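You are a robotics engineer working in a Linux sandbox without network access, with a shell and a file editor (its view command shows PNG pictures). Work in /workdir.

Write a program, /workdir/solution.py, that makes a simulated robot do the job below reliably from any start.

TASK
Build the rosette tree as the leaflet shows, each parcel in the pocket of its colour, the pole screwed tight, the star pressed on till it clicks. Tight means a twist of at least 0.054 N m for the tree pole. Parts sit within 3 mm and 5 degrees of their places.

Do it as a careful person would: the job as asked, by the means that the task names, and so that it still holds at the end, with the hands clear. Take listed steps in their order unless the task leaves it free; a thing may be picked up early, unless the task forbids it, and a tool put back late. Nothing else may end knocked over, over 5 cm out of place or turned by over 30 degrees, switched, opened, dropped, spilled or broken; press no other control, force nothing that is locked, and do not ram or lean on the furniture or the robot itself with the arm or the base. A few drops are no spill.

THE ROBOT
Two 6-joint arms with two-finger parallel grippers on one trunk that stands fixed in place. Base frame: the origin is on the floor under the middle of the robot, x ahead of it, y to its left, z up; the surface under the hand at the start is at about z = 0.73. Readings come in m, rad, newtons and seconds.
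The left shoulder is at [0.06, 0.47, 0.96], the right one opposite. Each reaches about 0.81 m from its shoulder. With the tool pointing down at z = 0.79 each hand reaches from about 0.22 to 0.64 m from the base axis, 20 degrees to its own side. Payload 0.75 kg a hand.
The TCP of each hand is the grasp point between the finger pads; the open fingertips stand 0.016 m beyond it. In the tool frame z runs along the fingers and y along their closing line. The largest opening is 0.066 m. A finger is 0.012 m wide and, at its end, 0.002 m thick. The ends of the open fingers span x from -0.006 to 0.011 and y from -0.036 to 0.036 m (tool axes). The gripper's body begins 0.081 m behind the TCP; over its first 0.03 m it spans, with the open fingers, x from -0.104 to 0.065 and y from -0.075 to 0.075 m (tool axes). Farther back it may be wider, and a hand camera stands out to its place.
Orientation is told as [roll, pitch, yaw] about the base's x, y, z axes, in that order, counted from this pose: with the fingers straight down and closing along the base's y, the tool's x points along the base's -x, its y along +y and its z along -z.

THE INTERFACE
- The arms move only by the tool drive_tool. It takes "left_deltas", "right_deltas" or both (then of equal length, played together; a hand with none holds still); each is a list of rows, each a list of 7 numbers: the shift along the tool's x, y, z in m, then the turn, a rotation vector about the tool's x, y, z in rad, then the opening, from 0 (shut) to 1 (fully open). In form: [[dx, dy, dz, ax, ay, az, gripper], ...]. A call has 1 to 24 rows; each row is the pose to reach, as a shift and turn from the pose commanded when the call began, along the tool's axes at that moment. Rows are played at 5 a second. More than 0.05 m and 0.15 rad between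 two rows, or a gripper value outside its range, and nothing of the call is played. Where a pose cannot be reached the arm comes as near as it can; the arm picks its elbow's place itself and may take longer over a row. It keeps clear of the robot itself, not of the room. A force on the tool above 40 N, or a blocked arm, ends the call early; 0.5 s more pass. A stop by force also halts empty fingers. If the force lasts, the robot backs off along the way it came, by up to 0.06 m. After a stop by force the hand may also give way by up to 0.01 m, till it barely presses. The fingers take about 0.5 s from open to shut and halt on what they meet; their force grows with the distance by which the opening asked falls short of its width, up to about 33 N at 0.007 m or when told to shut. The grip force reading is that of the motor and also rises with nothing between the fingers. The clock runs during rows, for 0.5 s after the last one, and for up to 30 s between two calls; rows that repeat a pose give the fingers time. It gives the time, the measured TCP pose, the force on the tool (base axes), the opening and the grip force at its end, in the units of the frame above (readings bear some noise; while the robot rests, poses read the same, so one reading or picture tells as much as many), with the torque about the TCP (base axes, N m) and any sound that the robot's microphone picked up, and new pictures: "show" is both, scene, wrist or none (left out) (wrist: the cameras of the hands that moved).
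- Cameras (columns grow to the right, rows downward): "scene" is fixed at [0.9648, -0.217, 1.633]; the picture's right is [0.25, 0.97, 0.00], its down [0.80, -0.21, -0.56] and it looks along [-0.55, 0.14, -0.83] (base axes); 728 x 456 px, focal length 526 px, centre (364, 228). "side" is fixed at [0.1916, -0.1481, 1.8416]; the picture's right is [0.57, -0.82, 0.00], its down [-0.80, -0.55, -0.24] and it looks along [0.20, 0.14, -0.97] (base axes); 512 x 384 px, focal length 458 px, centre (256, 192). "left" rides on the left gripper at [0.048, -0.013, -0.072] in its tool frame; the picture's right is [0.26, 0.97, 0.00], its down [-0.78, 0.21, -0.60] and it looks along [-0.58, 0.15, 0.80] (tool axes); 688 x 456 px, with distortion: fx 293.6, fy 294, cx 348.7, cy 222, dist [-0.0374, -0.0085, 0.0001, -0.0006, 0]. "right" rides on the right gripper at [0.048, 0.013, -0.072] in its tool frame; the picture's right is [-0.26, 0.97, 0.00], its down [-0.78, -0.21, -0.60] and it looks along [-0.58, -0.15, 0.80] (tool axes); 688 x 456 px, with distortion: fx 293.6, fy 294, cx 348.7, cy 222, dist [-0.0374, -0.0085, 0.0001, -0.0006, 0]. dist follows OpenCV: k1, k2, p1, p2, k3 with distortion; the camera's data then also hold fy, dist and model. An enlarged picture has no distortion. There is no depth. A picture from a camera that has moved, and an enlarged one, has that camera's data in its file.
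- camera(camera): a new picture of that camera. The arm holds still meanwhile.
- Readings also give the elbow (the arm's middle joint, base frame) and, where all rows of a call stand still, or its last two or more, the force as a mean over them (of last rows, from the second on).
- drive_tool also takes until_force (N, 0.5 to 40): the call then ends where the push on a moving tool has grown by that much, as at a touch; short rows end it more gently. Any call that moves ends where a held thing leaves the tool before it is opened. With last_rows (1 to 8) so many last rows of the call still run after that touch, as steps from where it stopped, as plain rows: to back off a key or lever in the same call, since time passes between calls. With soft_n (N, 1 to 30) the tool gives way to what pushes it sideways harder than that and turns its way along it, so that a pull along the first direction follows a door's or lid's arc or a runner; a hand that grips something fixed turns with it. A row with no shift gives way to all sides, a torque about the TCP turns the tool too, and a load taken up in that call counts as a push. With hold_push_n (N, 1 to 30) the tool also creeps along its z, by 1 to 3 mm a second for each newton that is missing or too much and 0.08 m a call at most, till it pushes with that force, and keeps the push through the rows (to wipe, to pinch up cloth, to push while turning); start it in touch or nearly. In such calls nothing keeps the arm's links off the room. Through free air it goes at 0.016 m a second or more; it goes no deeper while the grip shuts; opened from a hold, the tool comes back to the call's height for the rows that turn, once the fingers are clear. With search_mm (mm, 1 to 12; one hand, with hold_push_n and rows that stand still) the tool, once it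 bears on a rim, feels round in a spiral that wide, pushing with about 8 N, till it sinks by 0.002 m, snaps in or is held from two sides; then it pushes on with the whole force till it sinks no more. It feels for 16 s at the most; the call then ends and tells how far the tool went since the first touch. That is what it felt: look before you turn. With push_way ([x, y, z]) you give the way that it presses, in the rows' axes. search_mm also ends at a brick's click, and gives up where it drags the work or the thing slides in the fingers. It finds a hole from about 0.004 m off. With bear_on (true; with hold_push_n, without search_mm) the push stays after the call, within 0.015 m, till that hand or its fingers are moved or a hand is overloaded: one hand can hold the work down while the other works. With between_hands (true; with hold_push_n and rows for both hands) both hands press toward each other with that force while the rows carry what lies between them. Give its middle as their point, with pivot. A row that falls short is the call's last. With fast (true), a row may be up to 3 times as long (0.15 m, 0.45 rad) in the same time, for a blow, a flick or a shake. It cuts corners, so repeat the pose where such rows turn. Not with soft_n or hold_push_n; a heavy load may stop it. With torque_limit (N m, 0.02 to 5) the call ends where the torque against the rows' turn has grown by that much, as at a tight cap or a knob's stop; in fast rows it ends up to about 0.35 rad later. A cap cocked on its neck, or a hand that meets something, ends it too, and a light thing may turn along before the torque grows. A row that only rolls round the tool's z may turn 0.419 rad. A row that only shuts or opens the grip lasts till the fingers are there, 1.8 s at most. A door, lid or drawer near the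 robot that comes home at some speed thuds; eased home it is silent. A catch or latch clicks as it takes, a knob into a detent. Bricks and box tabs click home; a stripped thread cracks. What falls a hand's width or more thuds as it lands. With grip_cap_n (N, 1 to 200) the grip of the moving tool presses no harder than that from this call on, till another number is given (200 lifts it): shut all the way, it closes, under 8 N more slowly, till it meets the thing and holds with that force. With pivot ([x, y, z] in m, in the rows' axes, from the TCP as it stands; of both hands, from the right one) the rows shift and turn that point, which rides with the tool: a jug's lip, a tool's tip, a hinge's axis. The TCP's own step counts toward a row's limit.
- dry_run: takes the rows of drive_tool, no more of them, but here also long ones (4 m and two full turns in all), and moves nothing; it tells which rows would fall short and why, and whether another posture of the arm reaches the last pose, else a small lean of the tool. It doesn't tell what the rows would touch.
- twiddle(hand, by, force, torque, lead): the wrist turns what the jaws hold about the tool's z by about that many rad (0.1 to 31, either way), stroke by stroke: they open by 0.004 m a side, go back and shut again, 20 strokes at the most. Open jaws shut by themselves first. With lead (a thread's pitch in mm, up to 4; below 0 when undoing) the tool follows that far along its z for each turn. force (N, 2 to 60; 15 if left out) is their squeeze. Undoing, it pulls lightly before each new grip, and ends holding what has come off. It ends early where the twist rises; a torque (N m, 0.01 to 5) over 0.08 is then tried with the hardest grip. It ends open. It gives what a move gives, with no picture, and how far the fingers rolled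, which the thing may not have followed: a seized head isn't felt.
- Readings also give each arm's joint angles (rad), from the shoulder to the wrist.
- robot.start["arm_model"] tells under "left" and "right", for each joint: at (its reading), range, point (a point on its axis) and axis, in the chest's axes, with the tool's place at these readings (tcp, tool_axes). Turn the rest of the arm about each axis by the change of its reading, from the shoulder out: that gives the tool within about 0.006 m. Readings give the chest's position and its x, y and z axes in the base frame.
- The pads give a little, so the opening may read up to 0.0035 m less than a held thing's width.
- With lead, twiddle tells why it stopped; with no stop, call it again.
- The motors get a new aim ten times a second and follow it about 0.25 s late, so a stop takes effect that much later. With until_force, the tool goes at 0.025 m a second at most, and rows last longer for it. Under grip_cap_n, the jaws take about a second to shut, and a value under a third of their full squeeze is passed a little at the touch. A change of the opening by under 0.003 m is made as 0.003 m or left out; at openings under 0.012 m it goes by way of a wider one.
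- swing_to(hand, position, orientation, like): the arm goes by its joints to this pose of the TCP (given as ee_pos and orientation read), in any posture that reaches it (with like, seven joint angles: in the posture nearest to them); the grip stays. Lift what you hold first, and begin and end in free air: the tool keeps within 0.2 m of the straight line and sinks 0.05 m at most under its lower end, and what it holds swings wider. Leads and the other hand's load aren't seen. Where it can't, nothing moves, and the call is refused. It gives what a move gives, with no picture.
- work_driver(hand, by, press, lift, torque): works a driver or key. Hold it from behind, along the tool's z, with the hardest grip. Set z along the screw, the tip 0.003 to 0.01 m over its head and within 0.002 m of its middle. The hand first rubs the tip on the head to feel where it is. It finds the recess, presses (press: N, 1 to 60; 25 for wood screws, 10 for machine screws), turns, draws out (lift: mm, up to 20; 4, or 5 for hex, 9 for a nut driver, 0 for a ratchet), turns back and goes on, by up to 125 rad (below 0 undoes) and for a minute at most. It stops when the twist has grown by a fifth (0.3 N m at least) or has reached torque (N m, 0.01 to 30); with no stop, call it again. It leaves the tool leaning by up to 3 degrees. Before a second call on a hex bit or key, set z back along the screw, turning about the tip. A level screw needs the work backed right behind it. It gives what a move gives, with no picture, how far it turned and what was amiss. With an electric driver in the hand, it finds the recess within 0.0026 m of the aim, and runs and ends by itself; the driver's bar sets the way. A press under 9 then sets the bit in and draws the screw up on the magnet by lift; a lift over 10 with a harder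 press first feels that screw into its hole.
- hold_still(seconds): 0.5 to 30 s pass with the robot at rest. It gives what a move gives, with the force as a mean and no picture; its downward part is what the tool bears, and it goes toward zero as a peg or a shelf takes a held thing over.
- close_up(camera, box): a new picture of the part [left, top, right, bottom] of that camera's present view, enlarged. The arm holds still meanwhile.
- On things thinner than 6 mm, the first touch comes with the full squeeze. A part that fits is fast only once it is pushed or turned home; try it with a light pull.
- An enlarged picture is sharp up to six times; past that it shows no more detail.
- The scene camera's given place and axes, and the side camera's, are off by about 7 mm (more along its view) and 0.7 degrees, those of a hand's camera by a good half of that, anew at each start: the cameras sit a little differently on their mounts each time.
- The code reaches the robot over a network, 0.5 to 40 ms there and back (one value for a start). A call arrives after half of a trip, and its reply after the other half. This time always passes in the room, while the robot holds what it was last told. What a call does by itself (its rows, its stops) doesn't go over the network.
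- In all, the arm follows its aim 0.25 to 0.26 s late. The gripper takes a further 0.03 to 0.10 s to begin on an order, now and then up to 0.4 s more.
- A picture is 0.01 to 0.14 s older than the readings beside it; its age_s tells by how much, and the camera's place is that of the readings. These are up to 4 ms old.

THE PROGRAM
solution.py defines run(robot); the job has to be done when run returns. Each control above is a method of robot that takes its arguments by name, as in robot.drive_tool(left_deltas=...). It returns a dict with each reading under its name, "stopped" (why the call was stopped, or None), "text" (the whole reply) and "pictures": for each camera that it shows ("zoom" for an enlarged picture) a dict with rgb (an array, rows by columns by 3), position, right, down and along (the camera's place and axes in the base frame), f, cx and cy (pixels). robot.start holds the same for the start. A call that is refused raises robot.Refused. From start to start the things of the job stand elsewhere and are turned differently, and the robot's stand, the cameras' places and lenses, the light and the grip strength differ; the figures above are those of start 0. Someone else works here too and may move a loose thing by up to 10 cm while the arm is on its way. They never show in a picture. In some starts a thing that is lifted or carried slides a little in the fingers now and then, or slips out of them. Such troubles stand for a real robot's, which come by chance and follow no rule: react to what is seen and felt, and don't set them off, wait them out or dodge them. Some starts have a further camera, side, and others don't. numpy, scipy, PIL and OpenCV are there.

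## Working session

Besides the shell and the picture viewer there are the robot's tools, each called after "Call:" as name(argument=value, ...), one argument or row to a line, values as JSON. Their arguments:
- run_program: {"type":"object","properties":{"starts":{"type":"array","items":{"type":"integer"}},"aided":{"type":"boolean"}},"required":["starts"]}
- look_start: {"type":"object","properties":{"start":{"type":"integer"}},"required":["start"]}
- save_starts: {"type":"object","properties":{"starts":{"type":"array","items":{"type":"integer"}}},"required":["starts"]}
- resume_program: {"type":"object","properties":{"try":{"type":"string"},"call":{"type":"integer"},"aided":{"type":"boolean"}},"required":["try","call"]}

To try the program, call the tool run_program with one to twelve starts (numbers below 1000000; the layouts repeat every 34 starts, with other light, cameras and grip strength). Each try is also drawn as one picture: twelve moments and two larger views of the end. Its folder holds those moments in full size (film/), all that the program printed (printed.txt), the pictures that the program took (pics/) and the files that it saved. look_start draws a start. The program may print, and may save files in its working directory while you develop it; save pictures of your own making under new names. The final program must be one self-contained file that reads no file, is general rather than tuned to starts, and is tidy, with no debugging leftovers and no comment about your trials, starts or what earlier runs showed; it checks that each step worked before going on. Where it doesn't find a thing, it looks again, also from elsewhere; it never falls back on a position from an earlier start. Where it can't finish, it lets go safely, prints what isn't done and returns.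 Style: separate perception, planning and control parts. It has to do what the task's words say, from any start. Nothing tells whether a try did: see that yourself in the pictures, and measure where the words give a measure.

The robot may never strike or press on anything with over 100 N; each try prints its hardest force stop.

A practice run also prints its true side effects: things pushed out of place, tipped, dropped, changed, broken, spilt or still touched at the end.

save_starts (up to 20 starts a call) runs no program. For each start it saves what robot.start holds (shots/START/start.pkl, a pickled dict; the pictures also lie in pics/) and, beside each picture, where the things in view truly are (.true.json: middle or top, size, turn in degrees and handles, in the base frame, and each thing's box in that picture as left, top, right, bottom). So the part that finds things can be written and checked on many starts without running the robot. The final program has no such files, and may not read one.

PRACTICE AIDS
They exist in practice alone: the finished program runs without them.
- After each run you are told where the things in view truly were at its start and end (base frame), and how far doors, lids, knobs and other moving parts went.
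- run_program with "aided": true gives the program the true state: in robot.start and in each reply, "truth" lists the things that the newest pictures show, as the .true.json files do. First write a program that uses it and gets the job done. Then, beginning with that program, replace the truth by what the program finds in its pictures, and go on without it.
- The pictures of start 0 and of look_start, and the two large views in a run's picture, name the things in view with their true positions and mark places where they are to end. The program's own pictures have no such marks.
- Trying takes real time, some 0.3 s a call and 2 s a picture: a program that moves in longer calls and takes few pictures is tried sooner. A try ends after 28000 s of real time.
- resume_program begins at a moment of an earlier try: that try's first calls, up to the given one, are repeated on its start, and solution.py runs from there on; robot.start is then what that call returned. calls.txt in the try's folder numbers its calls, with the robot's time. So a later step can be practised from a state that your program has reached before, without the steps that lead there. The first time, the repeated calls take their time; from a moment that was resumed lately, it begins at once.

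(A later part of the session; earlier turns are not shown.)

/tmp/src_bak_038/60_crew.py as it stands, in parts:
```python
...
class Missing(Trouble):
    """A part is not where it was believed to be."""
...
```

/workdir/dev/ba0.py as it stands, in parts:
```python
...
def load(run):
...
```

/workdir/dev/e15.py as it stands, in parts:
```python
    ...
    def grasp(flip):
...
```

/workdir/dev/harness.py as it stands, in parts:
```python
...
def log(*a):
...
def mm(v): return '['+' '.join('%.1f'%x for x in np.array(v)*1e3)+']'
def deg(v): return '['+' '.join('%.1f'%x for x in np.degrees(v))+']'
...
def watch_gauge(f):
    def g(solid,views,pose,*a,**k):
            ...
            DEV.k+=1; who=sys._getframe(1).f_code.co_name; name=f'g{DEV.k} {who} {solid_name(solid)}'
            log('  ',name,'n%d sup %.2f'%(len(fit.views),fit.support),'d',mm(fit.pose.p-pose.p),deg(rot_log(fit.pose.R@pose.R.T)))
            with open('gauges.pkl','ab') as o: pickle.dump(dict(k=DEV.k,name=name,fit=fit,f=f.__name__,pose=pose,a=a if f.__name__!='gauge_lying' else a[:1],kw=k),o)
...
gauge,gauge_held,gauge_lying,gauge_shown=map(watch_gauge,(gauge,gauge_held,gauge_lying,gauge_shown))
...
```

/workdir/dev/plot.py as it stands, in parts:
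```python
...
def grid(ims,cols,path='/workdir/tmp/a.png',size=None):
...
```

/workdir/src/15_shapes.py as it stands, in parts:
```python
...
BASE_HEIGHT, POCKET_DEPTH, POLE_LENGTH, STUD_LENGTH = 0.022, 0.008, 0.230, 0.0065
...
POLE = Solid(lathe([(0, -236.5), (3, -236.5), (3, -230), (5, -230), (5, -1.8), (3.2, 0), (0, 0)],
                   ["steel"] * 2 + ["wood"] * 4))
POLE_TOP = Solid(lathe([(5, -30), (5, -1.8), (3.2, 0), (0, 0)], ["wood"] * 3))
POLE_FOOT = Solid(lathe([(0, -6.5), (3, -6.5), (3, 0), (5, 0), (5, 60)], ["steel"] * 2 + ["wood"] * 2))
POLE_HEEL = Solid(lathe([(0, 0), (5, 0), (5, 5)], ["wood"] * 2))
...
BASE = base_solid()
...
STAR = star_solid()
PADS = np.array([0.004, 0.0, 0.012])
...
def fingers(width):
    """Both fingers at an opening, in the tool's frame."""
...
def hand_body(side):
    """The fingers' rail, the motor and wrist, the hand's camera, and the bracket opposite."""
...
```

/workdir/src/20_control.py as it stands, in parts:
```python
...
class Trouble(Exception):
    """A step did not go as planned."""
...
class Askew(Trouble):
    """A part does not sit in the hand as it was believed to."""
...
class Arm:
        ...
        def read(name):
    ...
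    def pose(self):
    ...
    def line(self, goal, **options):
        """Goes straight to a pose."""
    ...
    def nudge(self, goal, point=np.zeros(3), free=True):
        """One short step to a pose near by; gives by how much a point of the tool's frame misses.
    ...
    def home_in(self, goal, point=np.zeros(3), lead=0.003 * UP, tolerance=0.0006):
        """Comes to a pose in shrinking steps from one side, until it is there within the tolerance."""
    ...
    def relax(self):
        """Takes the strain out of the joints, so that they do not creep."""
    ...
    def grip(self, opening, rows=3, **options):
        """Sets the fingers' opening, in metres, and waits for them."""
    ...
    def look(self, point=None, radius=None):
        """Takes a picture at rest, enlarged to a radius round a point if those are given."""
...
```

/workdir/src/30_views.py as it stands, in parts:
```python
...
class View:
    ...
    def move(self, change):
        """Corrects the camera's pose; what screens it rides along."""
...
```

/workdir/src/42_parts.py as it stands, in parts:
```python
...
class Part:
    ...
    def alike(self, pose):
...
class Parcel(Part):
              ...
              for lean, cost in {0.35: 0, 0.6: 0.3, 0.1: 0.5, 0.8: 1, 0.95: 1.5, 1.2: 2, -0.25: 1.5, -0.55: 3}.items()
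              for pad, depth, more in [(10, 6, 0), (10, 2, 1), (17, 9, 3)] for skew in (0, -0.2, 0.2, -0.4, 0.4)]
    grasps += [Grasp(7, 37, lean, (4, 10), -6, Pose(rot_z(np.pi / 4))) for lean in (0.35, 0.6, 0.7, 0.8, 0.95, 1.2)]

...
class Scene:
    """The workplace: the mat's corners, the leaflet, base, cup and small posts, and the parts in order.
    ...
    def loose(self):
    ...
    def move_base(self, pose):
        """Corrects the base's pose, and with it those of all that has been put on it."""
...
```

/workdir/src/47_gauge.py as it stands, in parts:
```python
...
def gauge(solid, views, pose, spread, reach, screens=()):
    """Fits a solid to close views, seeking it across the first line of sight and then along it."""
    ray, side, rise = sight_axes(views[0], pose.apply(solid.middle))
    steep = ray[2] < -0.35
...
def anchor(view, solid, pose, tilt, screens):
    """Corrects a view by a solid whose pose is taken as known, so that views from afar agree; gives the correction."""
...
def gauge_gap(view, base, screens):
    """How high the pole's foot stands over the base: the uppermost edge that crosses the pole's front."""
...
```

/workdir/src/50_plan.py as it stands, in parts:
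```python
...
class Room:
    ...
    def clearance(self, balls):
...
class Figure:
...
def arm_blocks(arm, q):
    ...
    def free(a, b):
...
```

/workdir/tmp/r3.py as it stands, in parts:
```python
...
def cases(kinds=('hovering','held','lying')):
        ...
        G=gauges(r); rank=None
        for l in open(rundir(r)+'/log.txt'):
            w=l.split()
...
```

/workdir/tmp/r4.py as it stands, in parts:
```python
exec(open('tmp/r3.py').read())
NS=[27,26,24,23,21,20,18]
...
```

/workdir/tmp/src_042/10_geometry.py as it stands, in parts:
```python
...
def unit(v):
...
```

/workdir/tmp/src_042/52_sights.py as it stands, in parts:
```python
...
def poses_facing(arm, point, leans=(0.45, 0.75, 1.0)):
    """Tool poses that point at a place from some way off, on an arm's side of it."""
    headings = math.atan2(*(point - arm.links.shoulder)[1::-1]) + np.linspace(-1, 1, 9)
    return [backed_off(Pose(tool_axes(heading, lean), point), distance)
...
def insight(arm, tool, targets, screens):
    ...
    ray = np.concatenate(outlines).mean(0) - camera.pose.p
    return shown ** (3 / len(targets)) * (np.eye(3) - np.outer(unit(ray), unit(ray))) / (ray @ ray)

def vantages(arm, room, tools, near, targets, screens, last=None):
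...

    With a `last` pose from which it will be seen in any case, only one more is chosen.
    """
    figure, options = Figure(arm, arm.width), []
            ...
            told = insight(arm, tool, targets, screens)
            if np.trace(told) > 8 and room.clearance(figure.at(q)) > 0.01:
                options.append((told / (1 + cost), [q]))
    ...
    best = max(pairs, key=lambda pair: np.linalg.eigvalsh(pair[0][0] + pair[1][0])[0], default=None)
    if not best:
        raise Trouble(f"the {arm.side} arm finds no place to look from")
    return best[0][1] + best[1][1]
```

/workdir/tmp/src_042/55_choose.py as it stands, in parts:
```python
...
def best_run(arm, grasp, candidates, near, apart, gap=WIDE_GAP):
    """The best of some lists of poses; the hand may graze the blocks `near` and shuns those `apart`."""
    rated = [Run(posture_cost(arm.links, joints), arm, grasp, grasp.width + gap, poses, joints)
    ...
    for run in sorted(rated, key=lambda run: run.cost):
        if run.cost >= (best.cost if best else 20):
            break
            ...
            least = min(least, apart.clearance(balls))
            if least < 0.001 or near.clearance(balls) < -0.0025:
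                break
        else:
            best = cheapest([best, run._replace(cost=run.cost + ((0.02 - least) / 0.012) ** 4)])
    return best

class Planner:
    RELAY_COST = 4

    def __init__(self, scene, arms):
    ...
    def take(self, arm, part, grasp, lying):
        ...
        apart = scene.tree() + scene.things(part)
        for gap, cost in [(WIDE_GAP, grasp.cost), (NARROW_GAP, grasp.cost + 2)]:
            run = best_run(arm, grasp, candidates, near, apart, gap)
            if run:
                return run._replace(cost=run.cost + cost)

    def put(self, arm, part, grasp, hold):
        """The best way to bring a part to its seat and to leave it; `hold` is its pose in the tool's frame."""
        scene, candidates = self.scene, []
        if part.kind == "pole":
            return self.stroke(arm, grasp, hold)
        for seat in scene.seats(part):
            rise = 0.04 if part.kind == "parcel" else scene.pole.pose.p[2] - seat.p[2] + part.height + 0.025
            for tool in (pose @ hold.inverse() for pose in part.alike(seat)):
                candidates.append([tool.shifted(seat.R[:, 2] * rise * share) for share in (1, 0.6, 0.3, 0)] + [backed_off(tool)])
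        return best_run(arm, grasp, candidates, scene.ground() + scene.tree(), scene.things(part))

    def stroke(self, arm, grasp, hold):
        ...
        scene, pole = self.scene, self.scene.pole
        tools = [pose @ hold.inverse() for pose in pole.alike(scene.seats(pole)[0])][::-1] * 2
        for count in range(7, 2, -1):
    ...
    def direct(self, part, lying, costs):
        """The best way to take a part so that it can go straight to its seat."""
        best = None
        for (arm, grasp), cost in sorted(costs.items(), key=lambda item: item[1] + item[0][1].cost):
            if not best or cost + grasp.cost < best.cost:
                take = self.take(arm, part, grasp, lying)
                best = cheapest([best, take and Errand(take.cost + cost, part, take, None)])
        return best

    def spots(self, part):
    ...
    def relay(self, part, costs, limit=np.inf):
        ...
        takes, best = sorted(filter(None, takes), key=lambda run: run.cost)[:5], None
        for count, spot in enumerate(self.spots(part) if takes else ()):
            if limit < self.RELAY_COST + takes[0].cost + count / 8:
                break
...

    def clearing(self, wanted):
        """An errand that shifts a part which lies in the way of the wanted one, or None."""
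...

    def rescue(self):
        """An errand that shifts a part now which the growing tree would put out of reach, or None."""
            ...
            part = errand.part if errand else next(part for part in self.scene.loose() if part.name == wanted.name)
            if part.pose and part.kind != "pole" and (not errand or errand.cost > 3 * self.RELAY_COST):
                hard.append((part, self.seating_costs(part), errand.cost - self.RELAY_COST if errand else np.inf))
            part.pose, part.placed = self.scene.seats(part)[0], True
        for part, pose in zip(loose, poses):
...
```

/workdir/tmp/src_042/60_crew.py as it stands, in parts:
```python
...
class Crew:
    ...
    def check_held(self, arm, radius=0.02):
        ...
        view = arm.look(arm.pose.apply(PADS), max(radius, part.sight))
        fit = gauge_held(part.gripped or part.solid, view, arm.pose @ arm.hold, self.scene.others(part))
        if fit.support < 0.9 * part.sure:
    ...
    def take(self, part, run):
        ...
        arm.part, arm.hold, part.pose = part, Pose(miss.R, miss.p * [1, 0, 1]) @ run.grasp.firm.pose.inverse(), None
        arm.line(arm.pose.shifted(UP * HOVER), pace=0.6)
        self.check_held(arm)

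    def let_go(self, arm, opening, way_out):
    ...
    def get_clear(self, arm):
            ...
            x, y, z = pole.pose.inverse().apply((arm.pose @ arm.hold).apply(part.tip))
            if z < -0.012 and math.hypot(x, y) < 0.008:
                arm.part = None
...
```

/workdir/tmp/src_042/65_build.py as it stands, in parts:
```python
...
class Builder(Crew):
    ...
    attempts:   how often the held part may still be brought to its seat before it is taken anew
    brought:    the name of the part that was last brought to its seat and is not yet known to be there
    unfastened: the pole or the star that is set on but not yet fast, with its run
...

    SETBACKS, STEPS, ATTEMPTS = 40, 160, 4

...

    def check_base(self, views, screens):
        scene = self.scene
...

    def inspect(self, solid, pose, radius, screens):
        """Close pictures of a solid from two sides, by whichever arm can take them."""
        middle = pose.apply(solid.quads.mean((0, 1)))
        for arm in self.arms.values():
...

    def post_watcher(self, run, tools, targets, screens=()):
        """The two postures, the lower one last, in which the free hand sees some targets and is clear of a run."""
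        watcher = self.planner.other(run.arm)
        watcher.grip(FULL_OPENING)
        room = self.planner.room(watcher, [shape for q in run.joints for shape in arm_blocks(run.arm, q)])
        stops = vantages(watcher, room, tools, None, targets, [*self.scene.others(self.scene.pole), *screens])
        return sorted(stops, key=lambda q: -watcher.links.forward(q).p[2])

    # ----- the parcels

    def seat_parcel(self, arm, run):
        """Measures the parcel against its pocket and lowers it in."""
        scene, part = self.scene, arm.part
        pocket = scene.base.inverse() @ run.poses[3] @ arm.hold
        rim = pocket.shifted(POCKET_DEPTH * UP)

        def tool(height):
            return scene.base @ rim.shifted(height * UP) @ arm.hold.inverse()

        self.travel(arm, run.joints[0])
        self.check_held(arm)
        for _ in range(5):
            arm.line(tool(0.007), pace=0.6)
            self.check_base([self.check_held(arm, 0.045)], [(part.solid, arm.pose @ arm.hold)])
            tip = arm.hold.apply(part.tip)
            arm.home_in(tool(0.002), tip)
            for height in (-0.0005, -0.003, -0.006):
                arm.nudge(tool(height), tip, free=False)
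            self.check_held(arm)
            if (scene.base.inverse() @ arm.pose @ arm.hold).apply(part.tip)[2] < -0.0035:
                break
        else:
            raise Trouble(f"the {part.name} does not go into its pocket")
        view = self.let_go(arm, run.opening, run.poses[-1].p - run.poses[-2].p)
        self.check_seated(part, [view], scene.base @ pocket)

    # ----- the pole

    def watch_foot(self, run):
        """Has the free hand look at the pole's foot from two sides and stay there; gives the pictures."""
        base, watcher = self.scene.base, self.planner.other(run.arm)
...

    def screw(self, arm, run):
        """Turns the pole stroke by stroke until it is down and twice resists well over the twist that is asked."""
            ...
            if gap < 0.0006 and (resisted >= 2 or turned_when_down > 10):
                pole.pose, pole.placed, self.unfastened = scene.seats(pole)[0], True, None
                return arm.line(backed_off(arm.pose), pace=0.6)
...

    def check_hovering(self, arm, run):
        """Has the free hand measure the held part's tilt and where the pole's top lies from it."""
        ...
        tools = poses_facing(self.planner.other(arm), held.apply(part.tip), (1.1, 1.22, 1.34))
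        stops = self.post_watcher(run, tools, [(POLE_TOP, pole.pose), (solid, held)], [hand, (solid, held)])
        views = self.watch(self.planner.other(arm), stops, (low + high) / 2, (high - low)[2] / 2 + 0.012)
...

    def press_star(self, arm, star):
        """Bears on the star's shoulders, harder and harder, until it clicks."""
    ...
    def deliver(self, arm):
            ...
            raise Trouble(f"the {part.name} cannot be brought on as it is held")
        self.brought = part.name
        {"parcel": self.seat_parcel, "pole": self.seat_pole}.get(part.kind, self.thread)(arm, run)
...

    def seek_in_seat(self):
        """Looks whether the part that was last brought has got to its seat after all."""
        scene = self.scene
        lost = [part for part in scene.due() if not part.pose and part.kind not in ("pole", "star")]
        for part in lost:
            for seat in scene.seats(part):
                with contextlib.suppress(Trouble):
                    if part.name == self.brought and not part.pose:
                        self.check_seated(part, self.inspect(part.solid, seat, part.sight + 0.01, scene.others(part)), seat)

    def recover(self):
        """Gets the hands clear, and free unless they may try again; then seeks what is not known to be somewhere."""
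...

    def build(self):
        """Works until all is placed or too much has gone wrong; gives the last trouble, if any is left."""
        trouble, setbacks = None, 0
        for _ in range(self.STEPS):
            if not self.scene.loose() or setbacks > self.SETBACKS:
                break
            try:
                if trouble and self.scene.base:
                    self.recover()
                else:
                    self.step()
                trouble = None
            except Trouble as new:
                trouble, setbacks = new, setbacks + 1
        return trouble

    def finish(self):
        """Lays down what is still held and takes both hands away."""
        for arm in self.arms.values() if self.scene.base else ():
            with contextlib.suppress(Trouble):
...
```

```bash
cd /workdir && python3 - <<'P'
exec(open('tmp/sub.py').read())
sub('src/55_choose.py',
'''    """The best of some lists of poses; the hand may graze the blocks `near` and shuns those `apart`."""''',
'''    """The best of some lists of poses. The hand may graze the blocks `near`; those `apart` only at a high cost."""''',
'''        if run.cost >= (best.cost if best else 20):''','''        if run.cost >= min(20, best.cost if best else np.inf):''',
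'''            if least < 0.001 or near.clearance(balls) < -0.0025:
                break
        else:
            best = cheapest([best, run._replace(cost=run.cost + ((0.02 - least) / 0.012) ** 4)])
''','''            if least < -0.006 or near.clearance(balls) < -0.0025:
                break
        else:
            closeness = ((0.02 - least) / 0.012) ** 4 + 4000 * max(0, 0.001 - least)
            best = cheapest([best, run._replace(cost=run.cost + closeness)])
''',
'''        for gap, cost in [(WIDE_GAP, grasp.cost), (NARROW_GAP, grasp.cost + 2)]:
            run = best_run(arm, grasp, candidates, near, apart, gap)
            if run:
                return run._replace(cost=run.cost + cost)
''','''        best = None
        for gap, cost in [(WIDE_GAP, grasp.cost), (NARROW_GAP, grasp.cost + 2)]:
            if not best or best.cost > cost + 3:
                run = best_run(arm, grasp, candidates, near, apart, gap)
                best = cheapest([best, run and run._replace(cost=run.cost + cost)])
        return best
''',
'''        scene, candidates = self.scene, []
        if part.kind == "pole":
            return self.stroke(arm, grasp, hold)
        for seat in scene.seats(part):
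            rise = 0.04 if part.kind == "parcel" else scene.pole.pose.p[2] - seat.p[2] + part.height + 0.025
            for tool in (pose @ hold.inverse() for pose in part.alike(seat)):
                candidates.append([tool.shifted(seat.R[:, 2] * rise * share) for share in (1, 0.6, 0.3, 0)] + [backed_off(tool)])
''','''        scene, seat = self.scene, self.scene.seat(part)
        if part.kind == "pole":
            return self.stroke(arm, grasp, hold)
        rise = 0.04 if part.kind == "parcel" else scene.pole.pose.p[2] - seat.p[2] + part.height + 0.025
        candidates = [[tool.shifted(seat.R[:, 2] * rise * share) for share in (1, 0.6, 0.3, 0)] + [backed_off(tool)]
                      for tool in (pose @ hold.inverse() for pose in part.alike(seat))]
''',
'pole.alike(scene.seats(pole)[0])','pole.alike(scene.seat(pole))',
'self.scene.seats(part)[0], True','self.scene.seat(part), True',
'''        for count, spot in enumerate(self.spots(part) if takes else ()):
            if limit < self.RELAY_COST + takes[0].cost + count / 8:''','''        for count, spot in enumerate(self.spots(part) if takes and costs else ()):
            if limit < self.RELAY_COST + takes[0].cost + min(costs.values()) + count / 8:''')
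s=open('src/55_choose.py').read()
a,b=s.index('    def clearing('),s.index('    def rescue(')
s=s[:a]+'''    def clearing(self, wanted, limit):
        """An errand that shifts a part out of the wanted one's way, if the two together cost less than a limit."""
        others = [part for part in self.scene.loose() if part.pose and part is not wanted and part.kind != "pole"]
        for part in sorted(others, key=lambda part: np.linalg.norm(part.centre - wanted.centre))[:4]:
            pose, part.pose = part.pose, None
            freed, part.pose = self.errand(wanted), pose
            costs = {(arm, grasp): 0 for arm in self.arms for grasp in part.grasps if grasp.exact}
            if freed and (errand := self.relay(part, costs, limit - freed.cost)):
                return errand

    def next_errand(self):
        """The best errand for the part that is due, or one that first makes room for it, or None."""
        due = [part for part in self.scene.due() if part.pose]
        errand = self.errand(self.scene.due()[0])
        if errand and errand.cost < self.HARD:
            return errand
        return next(filter(None, (self.clearing(part, errand.cost if errand else np.inf) for part in due)), errand)

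'''+s[b:]
s=s.replace('    RELAY_COST = 4\n','    RELAY_COST, HARD = 4, 12\n').replace('errand.cost > 3 * self.RELAY_COST','errand.cost > self.HARD')
open('src/55_choose.py','w').write(s)
sub('src/42_parts.py','for skew in (0, -0.2, 0.2, -0.4, 0.4)]','for skew in (0, -0.15, 0.15, -0.3, 0.3, -0.5, 0.5)]')
sub('src/52_sights.py','''    return shown ** (3 / len(targets)) * (np.eye(3) - np.outer(unit(ray), unit(ray))) / (ray @ ray)''',
'''    return shown ** (3 / len(targets)) * (np.eye(3) - np.outer(unit(ray), unit(ray))) / (np.linalg.norm(ray) + 0.2) ** 2''',
'np.trace(told) > 8 and','np.trace(told) > 0.8 and',
'''    With a `last` pose from which it will be seen in any case, only one more is chosen.
''','''    With a `last` pose from which it will be seen in any case, only one more is chosen, which is `near` if none is free.
''',
'''    if not best:
        raise Trouble(f"the {arm.side} arm finds no place to look from")
    return best[0][1] + best[1][1]''','''    if not best and not last:
        raise Trouble(f"the {arm.side} arm finds no place to look from")
    return best[0][1] + best[1][1] if best else [near]''',
'np.linspace(-1, 1, 9)','np.linspace(-1.25, 1.25, 11)')
# ---- crew
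sub('src/60_crew.py',
'fit = gauge_held(part.gripped or part.solid, view,','fit = gauge_held(part, view,',
'''        arm.line(arm.pose.shifted(UP * HOVER), pace=0.6)
        self.check_held(arm)
''','''        arm.line(arm.pose.shifted(UP * HOVER), pace=0.6)
''',
'if z < -0.012 and math.hypot(x, y) < 0.008:','if z < -0.018 and math.hypot(x, y) < 0.01:')
# ---- builder
s=open('src/65_build.py').read()
def cut(s,a,b,new): i,j=s.index(a),s.index(b); return s[:i]+new+s[j:]
s=cut(s,'    def check_base(','    def inspect(','''    def check_base(self, view, screens):
        scene = self.scene
        fit = gauge(BASE, [view], scene.base, [0.002] * 3 + [0.004, 0.004, 0.02], 0.007, scene.others(None) + screens)
        if fit.support < 0.35:
            raise Trouble("the base is not where it was seen")
        scene.move_base(fit.pose)

    def check_seated(self, part, views, seat):
        """Counts a part as placed if pictures show it in its seat."""
        part.pose, part.spread = seat, [0.002, 0.002, 0.002, 0.05, 0.05, 0.1]
        self.check_lying(part, views, 0.006)
        tilted = part.kind == "parcel" and angle_between(part.pose.R[:, 2], seat.R[:, 2]) > 0.08
        if tilted or abs(part.pose.p[2] - seat.p[2]) > (0.004 if part.kind == "parcel" else 0.0065):
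            part.pose = part.pose if part.kind == "parcel" else None
            raise Trouble(f"the {part.name} does not sit in its place")
        part.pose, part.placed, self.brought = Pose(seat.R, self.scene.seat(part).p), True, None

''')
s=s.replace('pose.apply(solid.quads.mean((0, 1)))','pose.apply(solid.middle)')
s=cut(s,'    def post_watcher(','    def screw(','''    def post_watcher(self, run, tools, targets, screens=()):
        """The two postures, the lower one last, in which the free hand sees some targets and is clear of a run."""
        watcher = self.planner.other(run.arm)
        watcher.grip(FULL_OPENING)
        room = self.planner.room(watcher, [shape for q in run.joints for shape in arm_blocks(run.arm, q)])
        stops = vantages(watcher, room, tools, None, targets, [*self.scene.others(self.scene.pole), *run.arm.hand, *screens])
        return sorted(stops, key=lambda q: -watcher.links.forward(q).p[2])

    def adopt(self, arm, seen):
        """Takes over the held part's tilt as the other hand saw it; gives the shift from that hand's world into this one's."""
        held = arm.pose @ arm.hold
        held = held.turned(seen.R @ held.R.T, arm.pose.apply(PADS))
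        arm.hold = arm.pose.inverse() @ held
        return held.apply(arm.part.tip) - seen.apply(arm.part.tip)

    # ----- the parcels

    def seat_parcel(self, arm, run):
        """Measures the parcel against its pocket and lowers it in."""
        scene, part = self.scene, arm.part
        pocket = scene.base.inverse() @ run.poses[3] @ arm.hold

        def tool(height):
            return scene.base @ pocket.shifted((POCKET_DEPTH + height) * UP) @ arm.hold.inverse()

        def check_upright():
            if angle_between((arm.pose @ arm.hold).R[:, 2], UP) > 0.1:
                raise Trouble(f"the {part.name} has tipped in the hand")

        self.travel(arm, run.joints[0])
        self.check_held(arm)
        check_upright()
        arm.line(tool(0.007), pace=0.6)
        self.check_base(self.check_held(arm, 0.045), [(part.solid, arm.pose @ arm.hold)])
        tip = arm.hold.apply(part.tip)
        arm.home_in(tool(0.002), tip)
        for height in (-0.0005, -0.003, -0.006):
            arm.nudge(tool(height), tip, free=False)
        self.check_held(arm)
        if (scene.base.inverse() @ arm.pose @ arm.hold).apply(part.tip)[2] > -0.0035:
            raise Trouble(f"the {part.name} does not go into its pocket")
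        view = self.let_go(arm, run.opening, run.poses[-1].p - run.poses[-2].p)
        self.check_seated(part, [view], scene.base @ pocket)

    # ----- the pole

    def watch_foot(self, run):
        """Has the free hand look at the pole's foot from two sides and stay there; gives the pictures."""
        base, watcher = self.scene.base, self.planner.other(run.arm)
        stops = self.post_watcher(run, poses_facing(watcher, base.p + 0.01 * UP), [(POLE_HEEL, base)])
        return self.watch(watcher, stops, base.p + 0.02 * UP, 0.05)

    def check_hanging_pole(self, arm, run):
        """Has the free hand measure the held pole against the base; gives the place of its foot in the base's frame."""
        scene, foot = self.scene, Pose(None, -POLE_LENGTH * UP)
        arm.relax()
        views = self.watch_foot(run)
        for view in views:
            anchor(view, BASE, scene.base, 0.015, [*scene.others(None), (POLE, arm.pose @ arm.hold)])
        screens = [*scene.others(None), (BASE, scene.base)]
        fit = gauge(POLE_FOOT, views, arm.pose @ arm.hold @ foot, [0.004] * 3 + [0.05, 0.05, 0.001], 0.012, screens)
        if fit.support < 0.5:
            raise Trouble("the pole's foot is not in sight")
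        shift = self.adopt(arm, fit.pose @ foot.inverse())
        arm.hold = arm.pose.inverse() @ (arm.pose @ arm.hold).shifted(-shift[2] * UP)
        scene.move_base(scene.base.shifted(shift * [1, 1, 0]))
        return (scene.base.inverse() @ arm.pose @ arm.hold @ foot).p

    def pole_gap(self, watcher):
        """How high the foot of the pole stands over the base."""
        scene = self.scene
        view = watcher.look(scene.base.p + 0.02 * UP, 0.05)
        anchor(view, BASE, scene.base, 0.015, scene.others(None))
        return gauge_gap(view, scene.base, scene.others(scene.pole) + view.screens)

    def seat_pole(self, arm, run):
        """Sets the pole's stud into the base while the other hand watches, and screws it tight."""
        scene, pole = self.scene, arm.part
        upright = scene.base.inverse() @ run.poses[1] @ arm.hold

        def tool(gap):
            return scene.base @ upright.shifted(gap * UP) @ arm.hold.inverse()

        self.travel(arm, run.joints[0])
        with contextlib.suppress(Askew):
            self.check_held(arm)
        arm.line(tool(STUD_LENGTH + 0.012), pace=0.6)
        self.check_hanging_pole(arm, run)
        tip = arm.hold.apply(pole.tip)
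        arm.line(tool(STUD_LENGTH + 0.007), pace=0.6)
        arm.home_in(tool(STUD_LENGTH + 0.002), tip, tolerance=0.0005)
        for depth in (0.0005, 0.0025, 0.0045):
            arm.nudge(tool(STUD_LENGTH - depth), tip, free=False)
        x, y, gap = self.check_hanging_pole(arm, run)
        if gap > STUD_LENGTH - 0.002 or math.hypot(x, y) > 0.002:
            raise Trouble("the pole's stud does not go into the base")
        run.poses[1] = tool(0)
        pole.pose, arm.part, self.unfastened = scene.seat(pole), None, (pole, run)
        self.screw(arm, run)

''')
s=s.replace('pole.pose, pole.placed, self.unfastened = scene.seats(pole)[0], True, None','pole.placed, self.unfastened = True, None')
s=cut(s,'    def check_hovering(','    def press_star(','''    def gauge_from_aside(self, arm, views):
        """The pose of the held part in pictures of the other hand."""
        part = arm.part
        fit = gauge_shown(part.shown, views, arm.pose @ arm.hold, arm.hand, self.scene.others(part))
        if fit.support < 0.9 * part.sure:
            raise Askew(f"the {part.name} does not sit well in the hand")
        return fit.pose

    def thread(self, arm, run):
        """Sets the held part on the pole's top while the other hand watches, and guides it down to its seat."""
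        scene, part, top, watcher = self.scene, arm.part, self.scene.pole.pose, self.planner.other(arm)
        axes = (run.poses[3] @ arm.hold).R
        arm.sounds.clear()

        def tool(depth):
            return Pose(axes, top.apply(-depth * UP - part.tip)) @ arm.hold.inverse()

        def check_upright(pose):
            if angle_between(pose.R[:, 2], top.R[:, 2]) > 0.16:
                raise Trouble(f"the {part.name} has tipped in the hand")

        self.travel(arm, arm.links.inverse(tool(-0.028), run.joints[0]))
        with contextlib.suppress(Askew):
            self.check_held(arm)
        held = arm.pose @ arm.hold
        frame = top.p + (part.solid.quads[..., 2].max() - part.tip[2]) / 2 * UP, 0.035 + part.height / 2
        tools = poses_facing(watcher, held.apply(part.tip), (1.1, 1.22, 1.34))
        stops = self.post_watcher(run, tools, [(POLE_TOP, top), (part.solid, held)], [(part.solid, held)])
        views = self.watch(watcher, stops, *frame)
        corrections = [anchor(view, POLE_TOP, top, 0.01, [*scene.others(scene.pole), (part.solid, held)]) for view in views]
        shift = self.adopt(arm, self.gauge_from_aside(arm, views))
        check_upright(arm.pose @ arm.hold)

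        top, tip = top.shifted(shift), arm.hold.apply(part.tip)
        arm.line(tool(-0.009), pace=0.6)
        arm.home_in(tool(-0.002), tip)
        for depth in (0.0005, 0.003, 0.006):
            arm.nudge(tool(depth), tip, free=False)
        arm.relax()
        view = watcher.look(*frame)
        view.move(Pose(None, shift) @ corrections[-1])
        seen = self.gauge_from_aside(arm, [view])
        self.adopt(arm, seen)
        check_upright(seen)
        x, y, z = top.inverse().apply(seen.apply(part.tip))
        if z > -0.003 or math.hypot(x, y) > 0.004:
            raise Trouble(f"the {part.name} does not go onto the pole")

        seat = Pose(axes, scene.seat(part).p + shift)
        arm.line(tool(top.p[2] - seat.apply(part.tip)[2] - 0.0025), pace=0.5)
        view = self.let_go(arm, run.opening, run.poses[-1].p - run.poses[-2].p)
        if part.kind != "star":
            return self.check_seated(part, [view], seat)
        part.pose, self.unfastened = seat, (part, run)
        self.park(watcher)
        self.press_star(arm, part)

    def check_star(self, arm, star):
        """Measures the star on the pole from where the hand stands."""
        view = arm.look(star.pose.p + 0.02 * UP, star.sight)
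        fit = gauge(STAR, [view], star.pose, [0.001, 0.001, 0.003, 0.05, 0.05, 0.1], 0.005, self.scene.others(star))
        star.pose = fit.pose if fit.support > 0.4 else None
        if not star.pose:
            self.unfastened = None
            raise Missing("the star is not on the pole")

''')
s=cut(s,'    def seek_in_seat(','    def recover(','''    def seek_in_seat(self):
        """Looks whether the part that was last brought has got to its seat after all."""
        part = self.brought
        if part and not part.pose and part.kind not in ("pole", "star"):
            with contextlib.suppress(Trouble):
                seat = self.scene.seat(part)
                self.check_seated(part, self.inspect(part.solid, seat, part.sight + 0.01, self.scene.others(part)), seat)

''')
s=s.replace('self.brought = part.name','self.brought = part').replace("the name of the part that was last brought to its seat and","the part that was last brought to its seat and")
s=cut(s,'    def build(','    def finish(','''    def build(self):
        """Works until all is placed or one part has met too many setbacks; gives the last trouble, if any is left."""
        trouble, setbacks = None, collections.Counter()
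        for _ in range(self.STEPS):
            left = len(self.scene.loose())
            if not left or setbacks[left] > self.SETBACKS:
                break
            try:
                if trouble and self.scene.base:
                    self.recover()
                else:
                    self.step()
                trouble = None
            except Trouble as new:
                trouble = new
                setbacks[left] += 1
        return trouble

''')
s=s.replace('SETBACKS, STEPS, ATTEMPTS = 40, 160, 4','SETBACKS, STEPS, ATTEMPTS = 16, 240, 5')
open('src/65_build.py','w').write(s)
P
dev/build.sh dev/harness.py; cat > tmp/h1.py <<'P'
exec(open('tmp/r3.py').read())
# offline check of anchored watcher views
def hov(r):
    G=gauges(r); rank=None; out=[]
    for l in open(rundir(r)+'/log.txt'):
        w=l.split()
        if len(w)>3 and w[2]=='DELIVER': name=' '.join(w[3:-1])
        if len(w)>4 and w[3]=='check_hovering' and w[4]!='POLE_TOP': k=int(w[2][1:]); out.append((k,name,G[k],G.get(k+1)))
    return out
parts={p.name:p for p in Scene().parts}; ims=[]
for r in sys.argv[1].split(','):
    b=state(r) if 0 else pickle.load(open(rundir(r)+'/state_94.pkl','rb'))[0]
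    for k,name,g,g2 in hov(r):
        if len(sys.argv)>2 and str(k) not in sys.argv[2].split(','): continue
        part=parts[name]; V=g['fit'].views; held=g['pose']; (fing,tool),screens=g['a']; side='left' if V[0].side=='right' else 'right'
        hand=[(fing,tool),(hand_body(side),tool)]; top=screens[[i for i,(s,p) in enumerate(screens) if s.quads.shape==POLE.quads.shape][0]][1]
        scr=[(s,p) for s,p in screens if p is not top]
        for s,p in scr+hand: s.lofts=getattr(s,'lofts',None)
        hand[0]=(fingers(0.021),tool)
        t=time.process_time(); A=[]
        for v in V:
            f=gauge(POLE_TOP,[v],top,[0.004]*3+[0.01]*3,0.014,scr+[(part.solid,held)]); ch=top@f.pose.inverse(); v.move(ch); A.append((round(f.support,2),mm(f.pose.p-top.p),deg(rot_log(ch.R))))
        f=gauge_shown(part.shown,V,held,hand,screens)
        old=g['fit'].pose.apply(part.tip)-g2['fit'].pose.p if 'POLE_TOP' in g2['name'] else np.zeros(3)
        print(r[-1],k,name[:9],*['%.2f%s%s'%a for a in A],'sup %.2f'%f.support,mm(f.pose.p-held.p),deg(rot_log(f.pose.R@held.R.T)),'vs old',mm(f.pose.apply(part.tip)-top.p-old),'%.0fs'%(time.process_time()-t),flush=True)
        for j,v in enumerate(V):
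            im=draw(f,j,False,300); F=Fit(POLE_TOP,[v],top,[1]*6); im2=draw(F,0,False,300,(255,255,0)); im=np.maximum(im,im2); cv2.putText(im,'%d %.2f'%(k,f.support),(3,12),0,0.4,(0,255,255)); ims.append(im)
grid(ims,6)
P
OMP_NUM_THREADS=1 python3 tmp/h1.py 042_start7
```

```text
7 61 brown tru 0.80[-0.3 -0.5 -1.0][-0.0 -0.0 -0.0] 0.80[0.1 -0.6 -0.9][-0.0 -0.0 -0.0] sup 0.81 [0.6 -0.0 1.0] [0.4 0.5 -0.1] vs old [-0.0 0.0 0.0] 1s
7 74 giant gre 0.88[0.5 -0.8 -0.3][-0.1 -0.0 0.0] 0.82[0.4 -0.7 -0.4][-0.0 -0.1 -0.0] sup 0.76 [1.2 0.1 -0.5] [12.6 -6.8 -0.8] vs old [0.1 0.7 -1.1] 1s
7 82 red bead 0.74[1.3 1.0 0.7][0.2 -0.1 0.0] 0.86[2.0 -0.2 1.0][-0.0 -0.2 -0.0] sup 0.95 [-1.0 -0.1 0.6] [-2.4 -0.9 -0.0] vs old [0.7 -3.9 0.9] 1s
7 86 red bead 0.82[1.0 3.3 -0.1][0.3 -0.1 -0.0] 0.87[0.6 2.1 0.4][0.0 -0.1 0.0] sup 0.72 [0.9 -3.5 1.0] [-2.9 -1.7 -0.0] vs old [0.1 -0.5 0.3] 1s
7 95 huge crea 0.87[1.5 0.2 -0.5][0.1 -0.1 0.0] 0.89[1.6 -0.5 1.3][-0.1 -0.1 -0.0] sup 0.86 [-0.7 3.7 0.0] [1.0 -0.7 0.1] vs old [-0.7 4.0 0.9] 1s
7 103 red bead 0.72[1.0 1.2 0.0][0.2 -0.1 -0.0] 0.83[1.7 -0.1 0.6][-0.0 -0.1 -0.0] sup 0.63 [-2.9 0.7 1.8] [-1.2 0.3 0.1] vs old [1.7 -0.9 0.3] 4s
7 107 red bead 0.78[-1.1 1.7 1.7][0.0 -0.0 -0.0] 0.81[-2.6 1.0 1.9][-0.0 0.1 0.0] sup 0.77 [4.5 -1.9 -1.4] [-2.8 -0.9 -0.0] vs old [0.3 -0.4 0.3] 1s
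7 115 large gre 0.83[1.7 0.6 0.4][0.2 -0.1 0.0] 0.89[1.7 -0.3 0.5][-0.1 -0.1 0.0] sup 0.77 [-1.1 2.0 1.3] [2.5 -0.5 -0.0] vs old [-0.1 3.7 1.8] 1s
7 119 large gre 0.86[0.7 -0.7 -0.4][0.0 -0.1 0.0] 0.88[1.2 -1.0 -0.2][-0.1 -0.1 -0.0] sup 0.90 [-0.3 0.4 1.6] [-1.5 -1.4 -0.8] vs old [1.0 0.2 30.2] 1s
7 121 large gre 0.83[1.2 -0.7 -0.5][-0.1 -0.1 0.0] 0.88[1.2 -1.0 -0.3][-0.1 -0.0 -0.0] sup 0.64 [-0.6 0.1 1.1] [0.3 0.2 0.3] vs old [-0.0 0.9 30.2] 2s
7 123 large gre 0.80[0.7 -0.8 -0.3][-0.0 -0.0 0.0] 0.88[1.4 -1.0 -0.2][-0.1 -0.1 -0.0] sup 0.91 [-0.7 0.6 1.1] [-2.3 -1.1 -0.2] vs old [3.6 -15.1 -2.6] 1s
7 133 large gre 0.48[0.1 0.4 1.7][-0.0 0.0 0.0] 0.40[2.2 1.7 1.6][-0.0 0.0 0.0] sup 0.62 [2.3 -7.3 -1.6] [0.5 -1.7 0.1] vs old [-0.7 6.2 1.1] 3s
7 141 red bead 0.77[0.9 1.2 0.4][0.2 -0.1 0.0] 0.86[1.1 0.3 0.6][-0.0 -0.1 0.0] sup 0.62 [-0.2 -1.3 -0.2] [0.2 -0.6 -0.0] vs old [0.2 -0.3 0.3] 4s
7 149 medium cr 0.82[0.8 0.3 0.5][-0.1 -0.0 0.0] 0.82[-0.4 0.9 0.3][0.0 -0.1 -0.0] sup 0.77 [-1.0 -1.3 -0.8] [19.6 -15.1 -0.2] vs old [0.4 -0.4 0.3] 3s
7 152 medium cr 0.84[1.0 0.2 -0.7][0.1 -0.1 0.0] 0.88[1.0 -0.4 -0.5][-0.1 -0.1 -0.0] sup 0.58 [-0.4 0.9 1.6] [0.3 0.3 0.2] vs old [0.1 1.3 0.8] 4s
7 160 red bead 0.91[0.7 -0.2 0.4][-0.0 -0.1 -0.0] 0.88[-0.0 0.2 0.6][0.0 -0.1 -0.0] sup 0.72 [0.8 0.3 0.8] [-2.7 -0.1 0.0] vs old [0.1 -0.0 -0.1] 1s
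7 168 small gre 0.88[1.6 -0.6 1.4][-0.1 -0.2 -0.0] 0.85[1.7 -0.6 1.3][-0.0 -0.1 -0.0] sup 0.74 [-2.7 -0.3 -1.4] [-0.1 -3.0 -0.5] vs old [-0.3 0.1 0.4] 1s
7 171 small gre 0.80[0.7 -0.4 -0.7][-0.0 -0.1 0.0] 0.88[-0.9 -0.5 -0.4][-0.1 0.0 0.0] sup 0.58 [-1.1 3.8 1.8] [0.6 -2.7 -0.1] vs old [0.3 3.4 0.5] 2s
7 179 red bead 0.74[-0.4 0.9 0.4][-0.0 -0.0 -0.0] 0.81[-0.9 -0.2 0.9][-0.1 0.1 0.0] sup 0.71 [3.3 0.2 0.1] [-2.4 -1.4 0.1] vs old [-0.2 -0.0 0.3] 1s
7 187 little cr 0.69[1.3 0.3 0.7][0.1 -0.0 0.0] 0.87[2.1 -0.6 0.6][-0.0 -0.2 -0.0] sup 0.53 [-1.8 0.2 -0.6] [-0.3 -13.0 0.0] vs old [6.5 -13.8 -3.0] 2s
```

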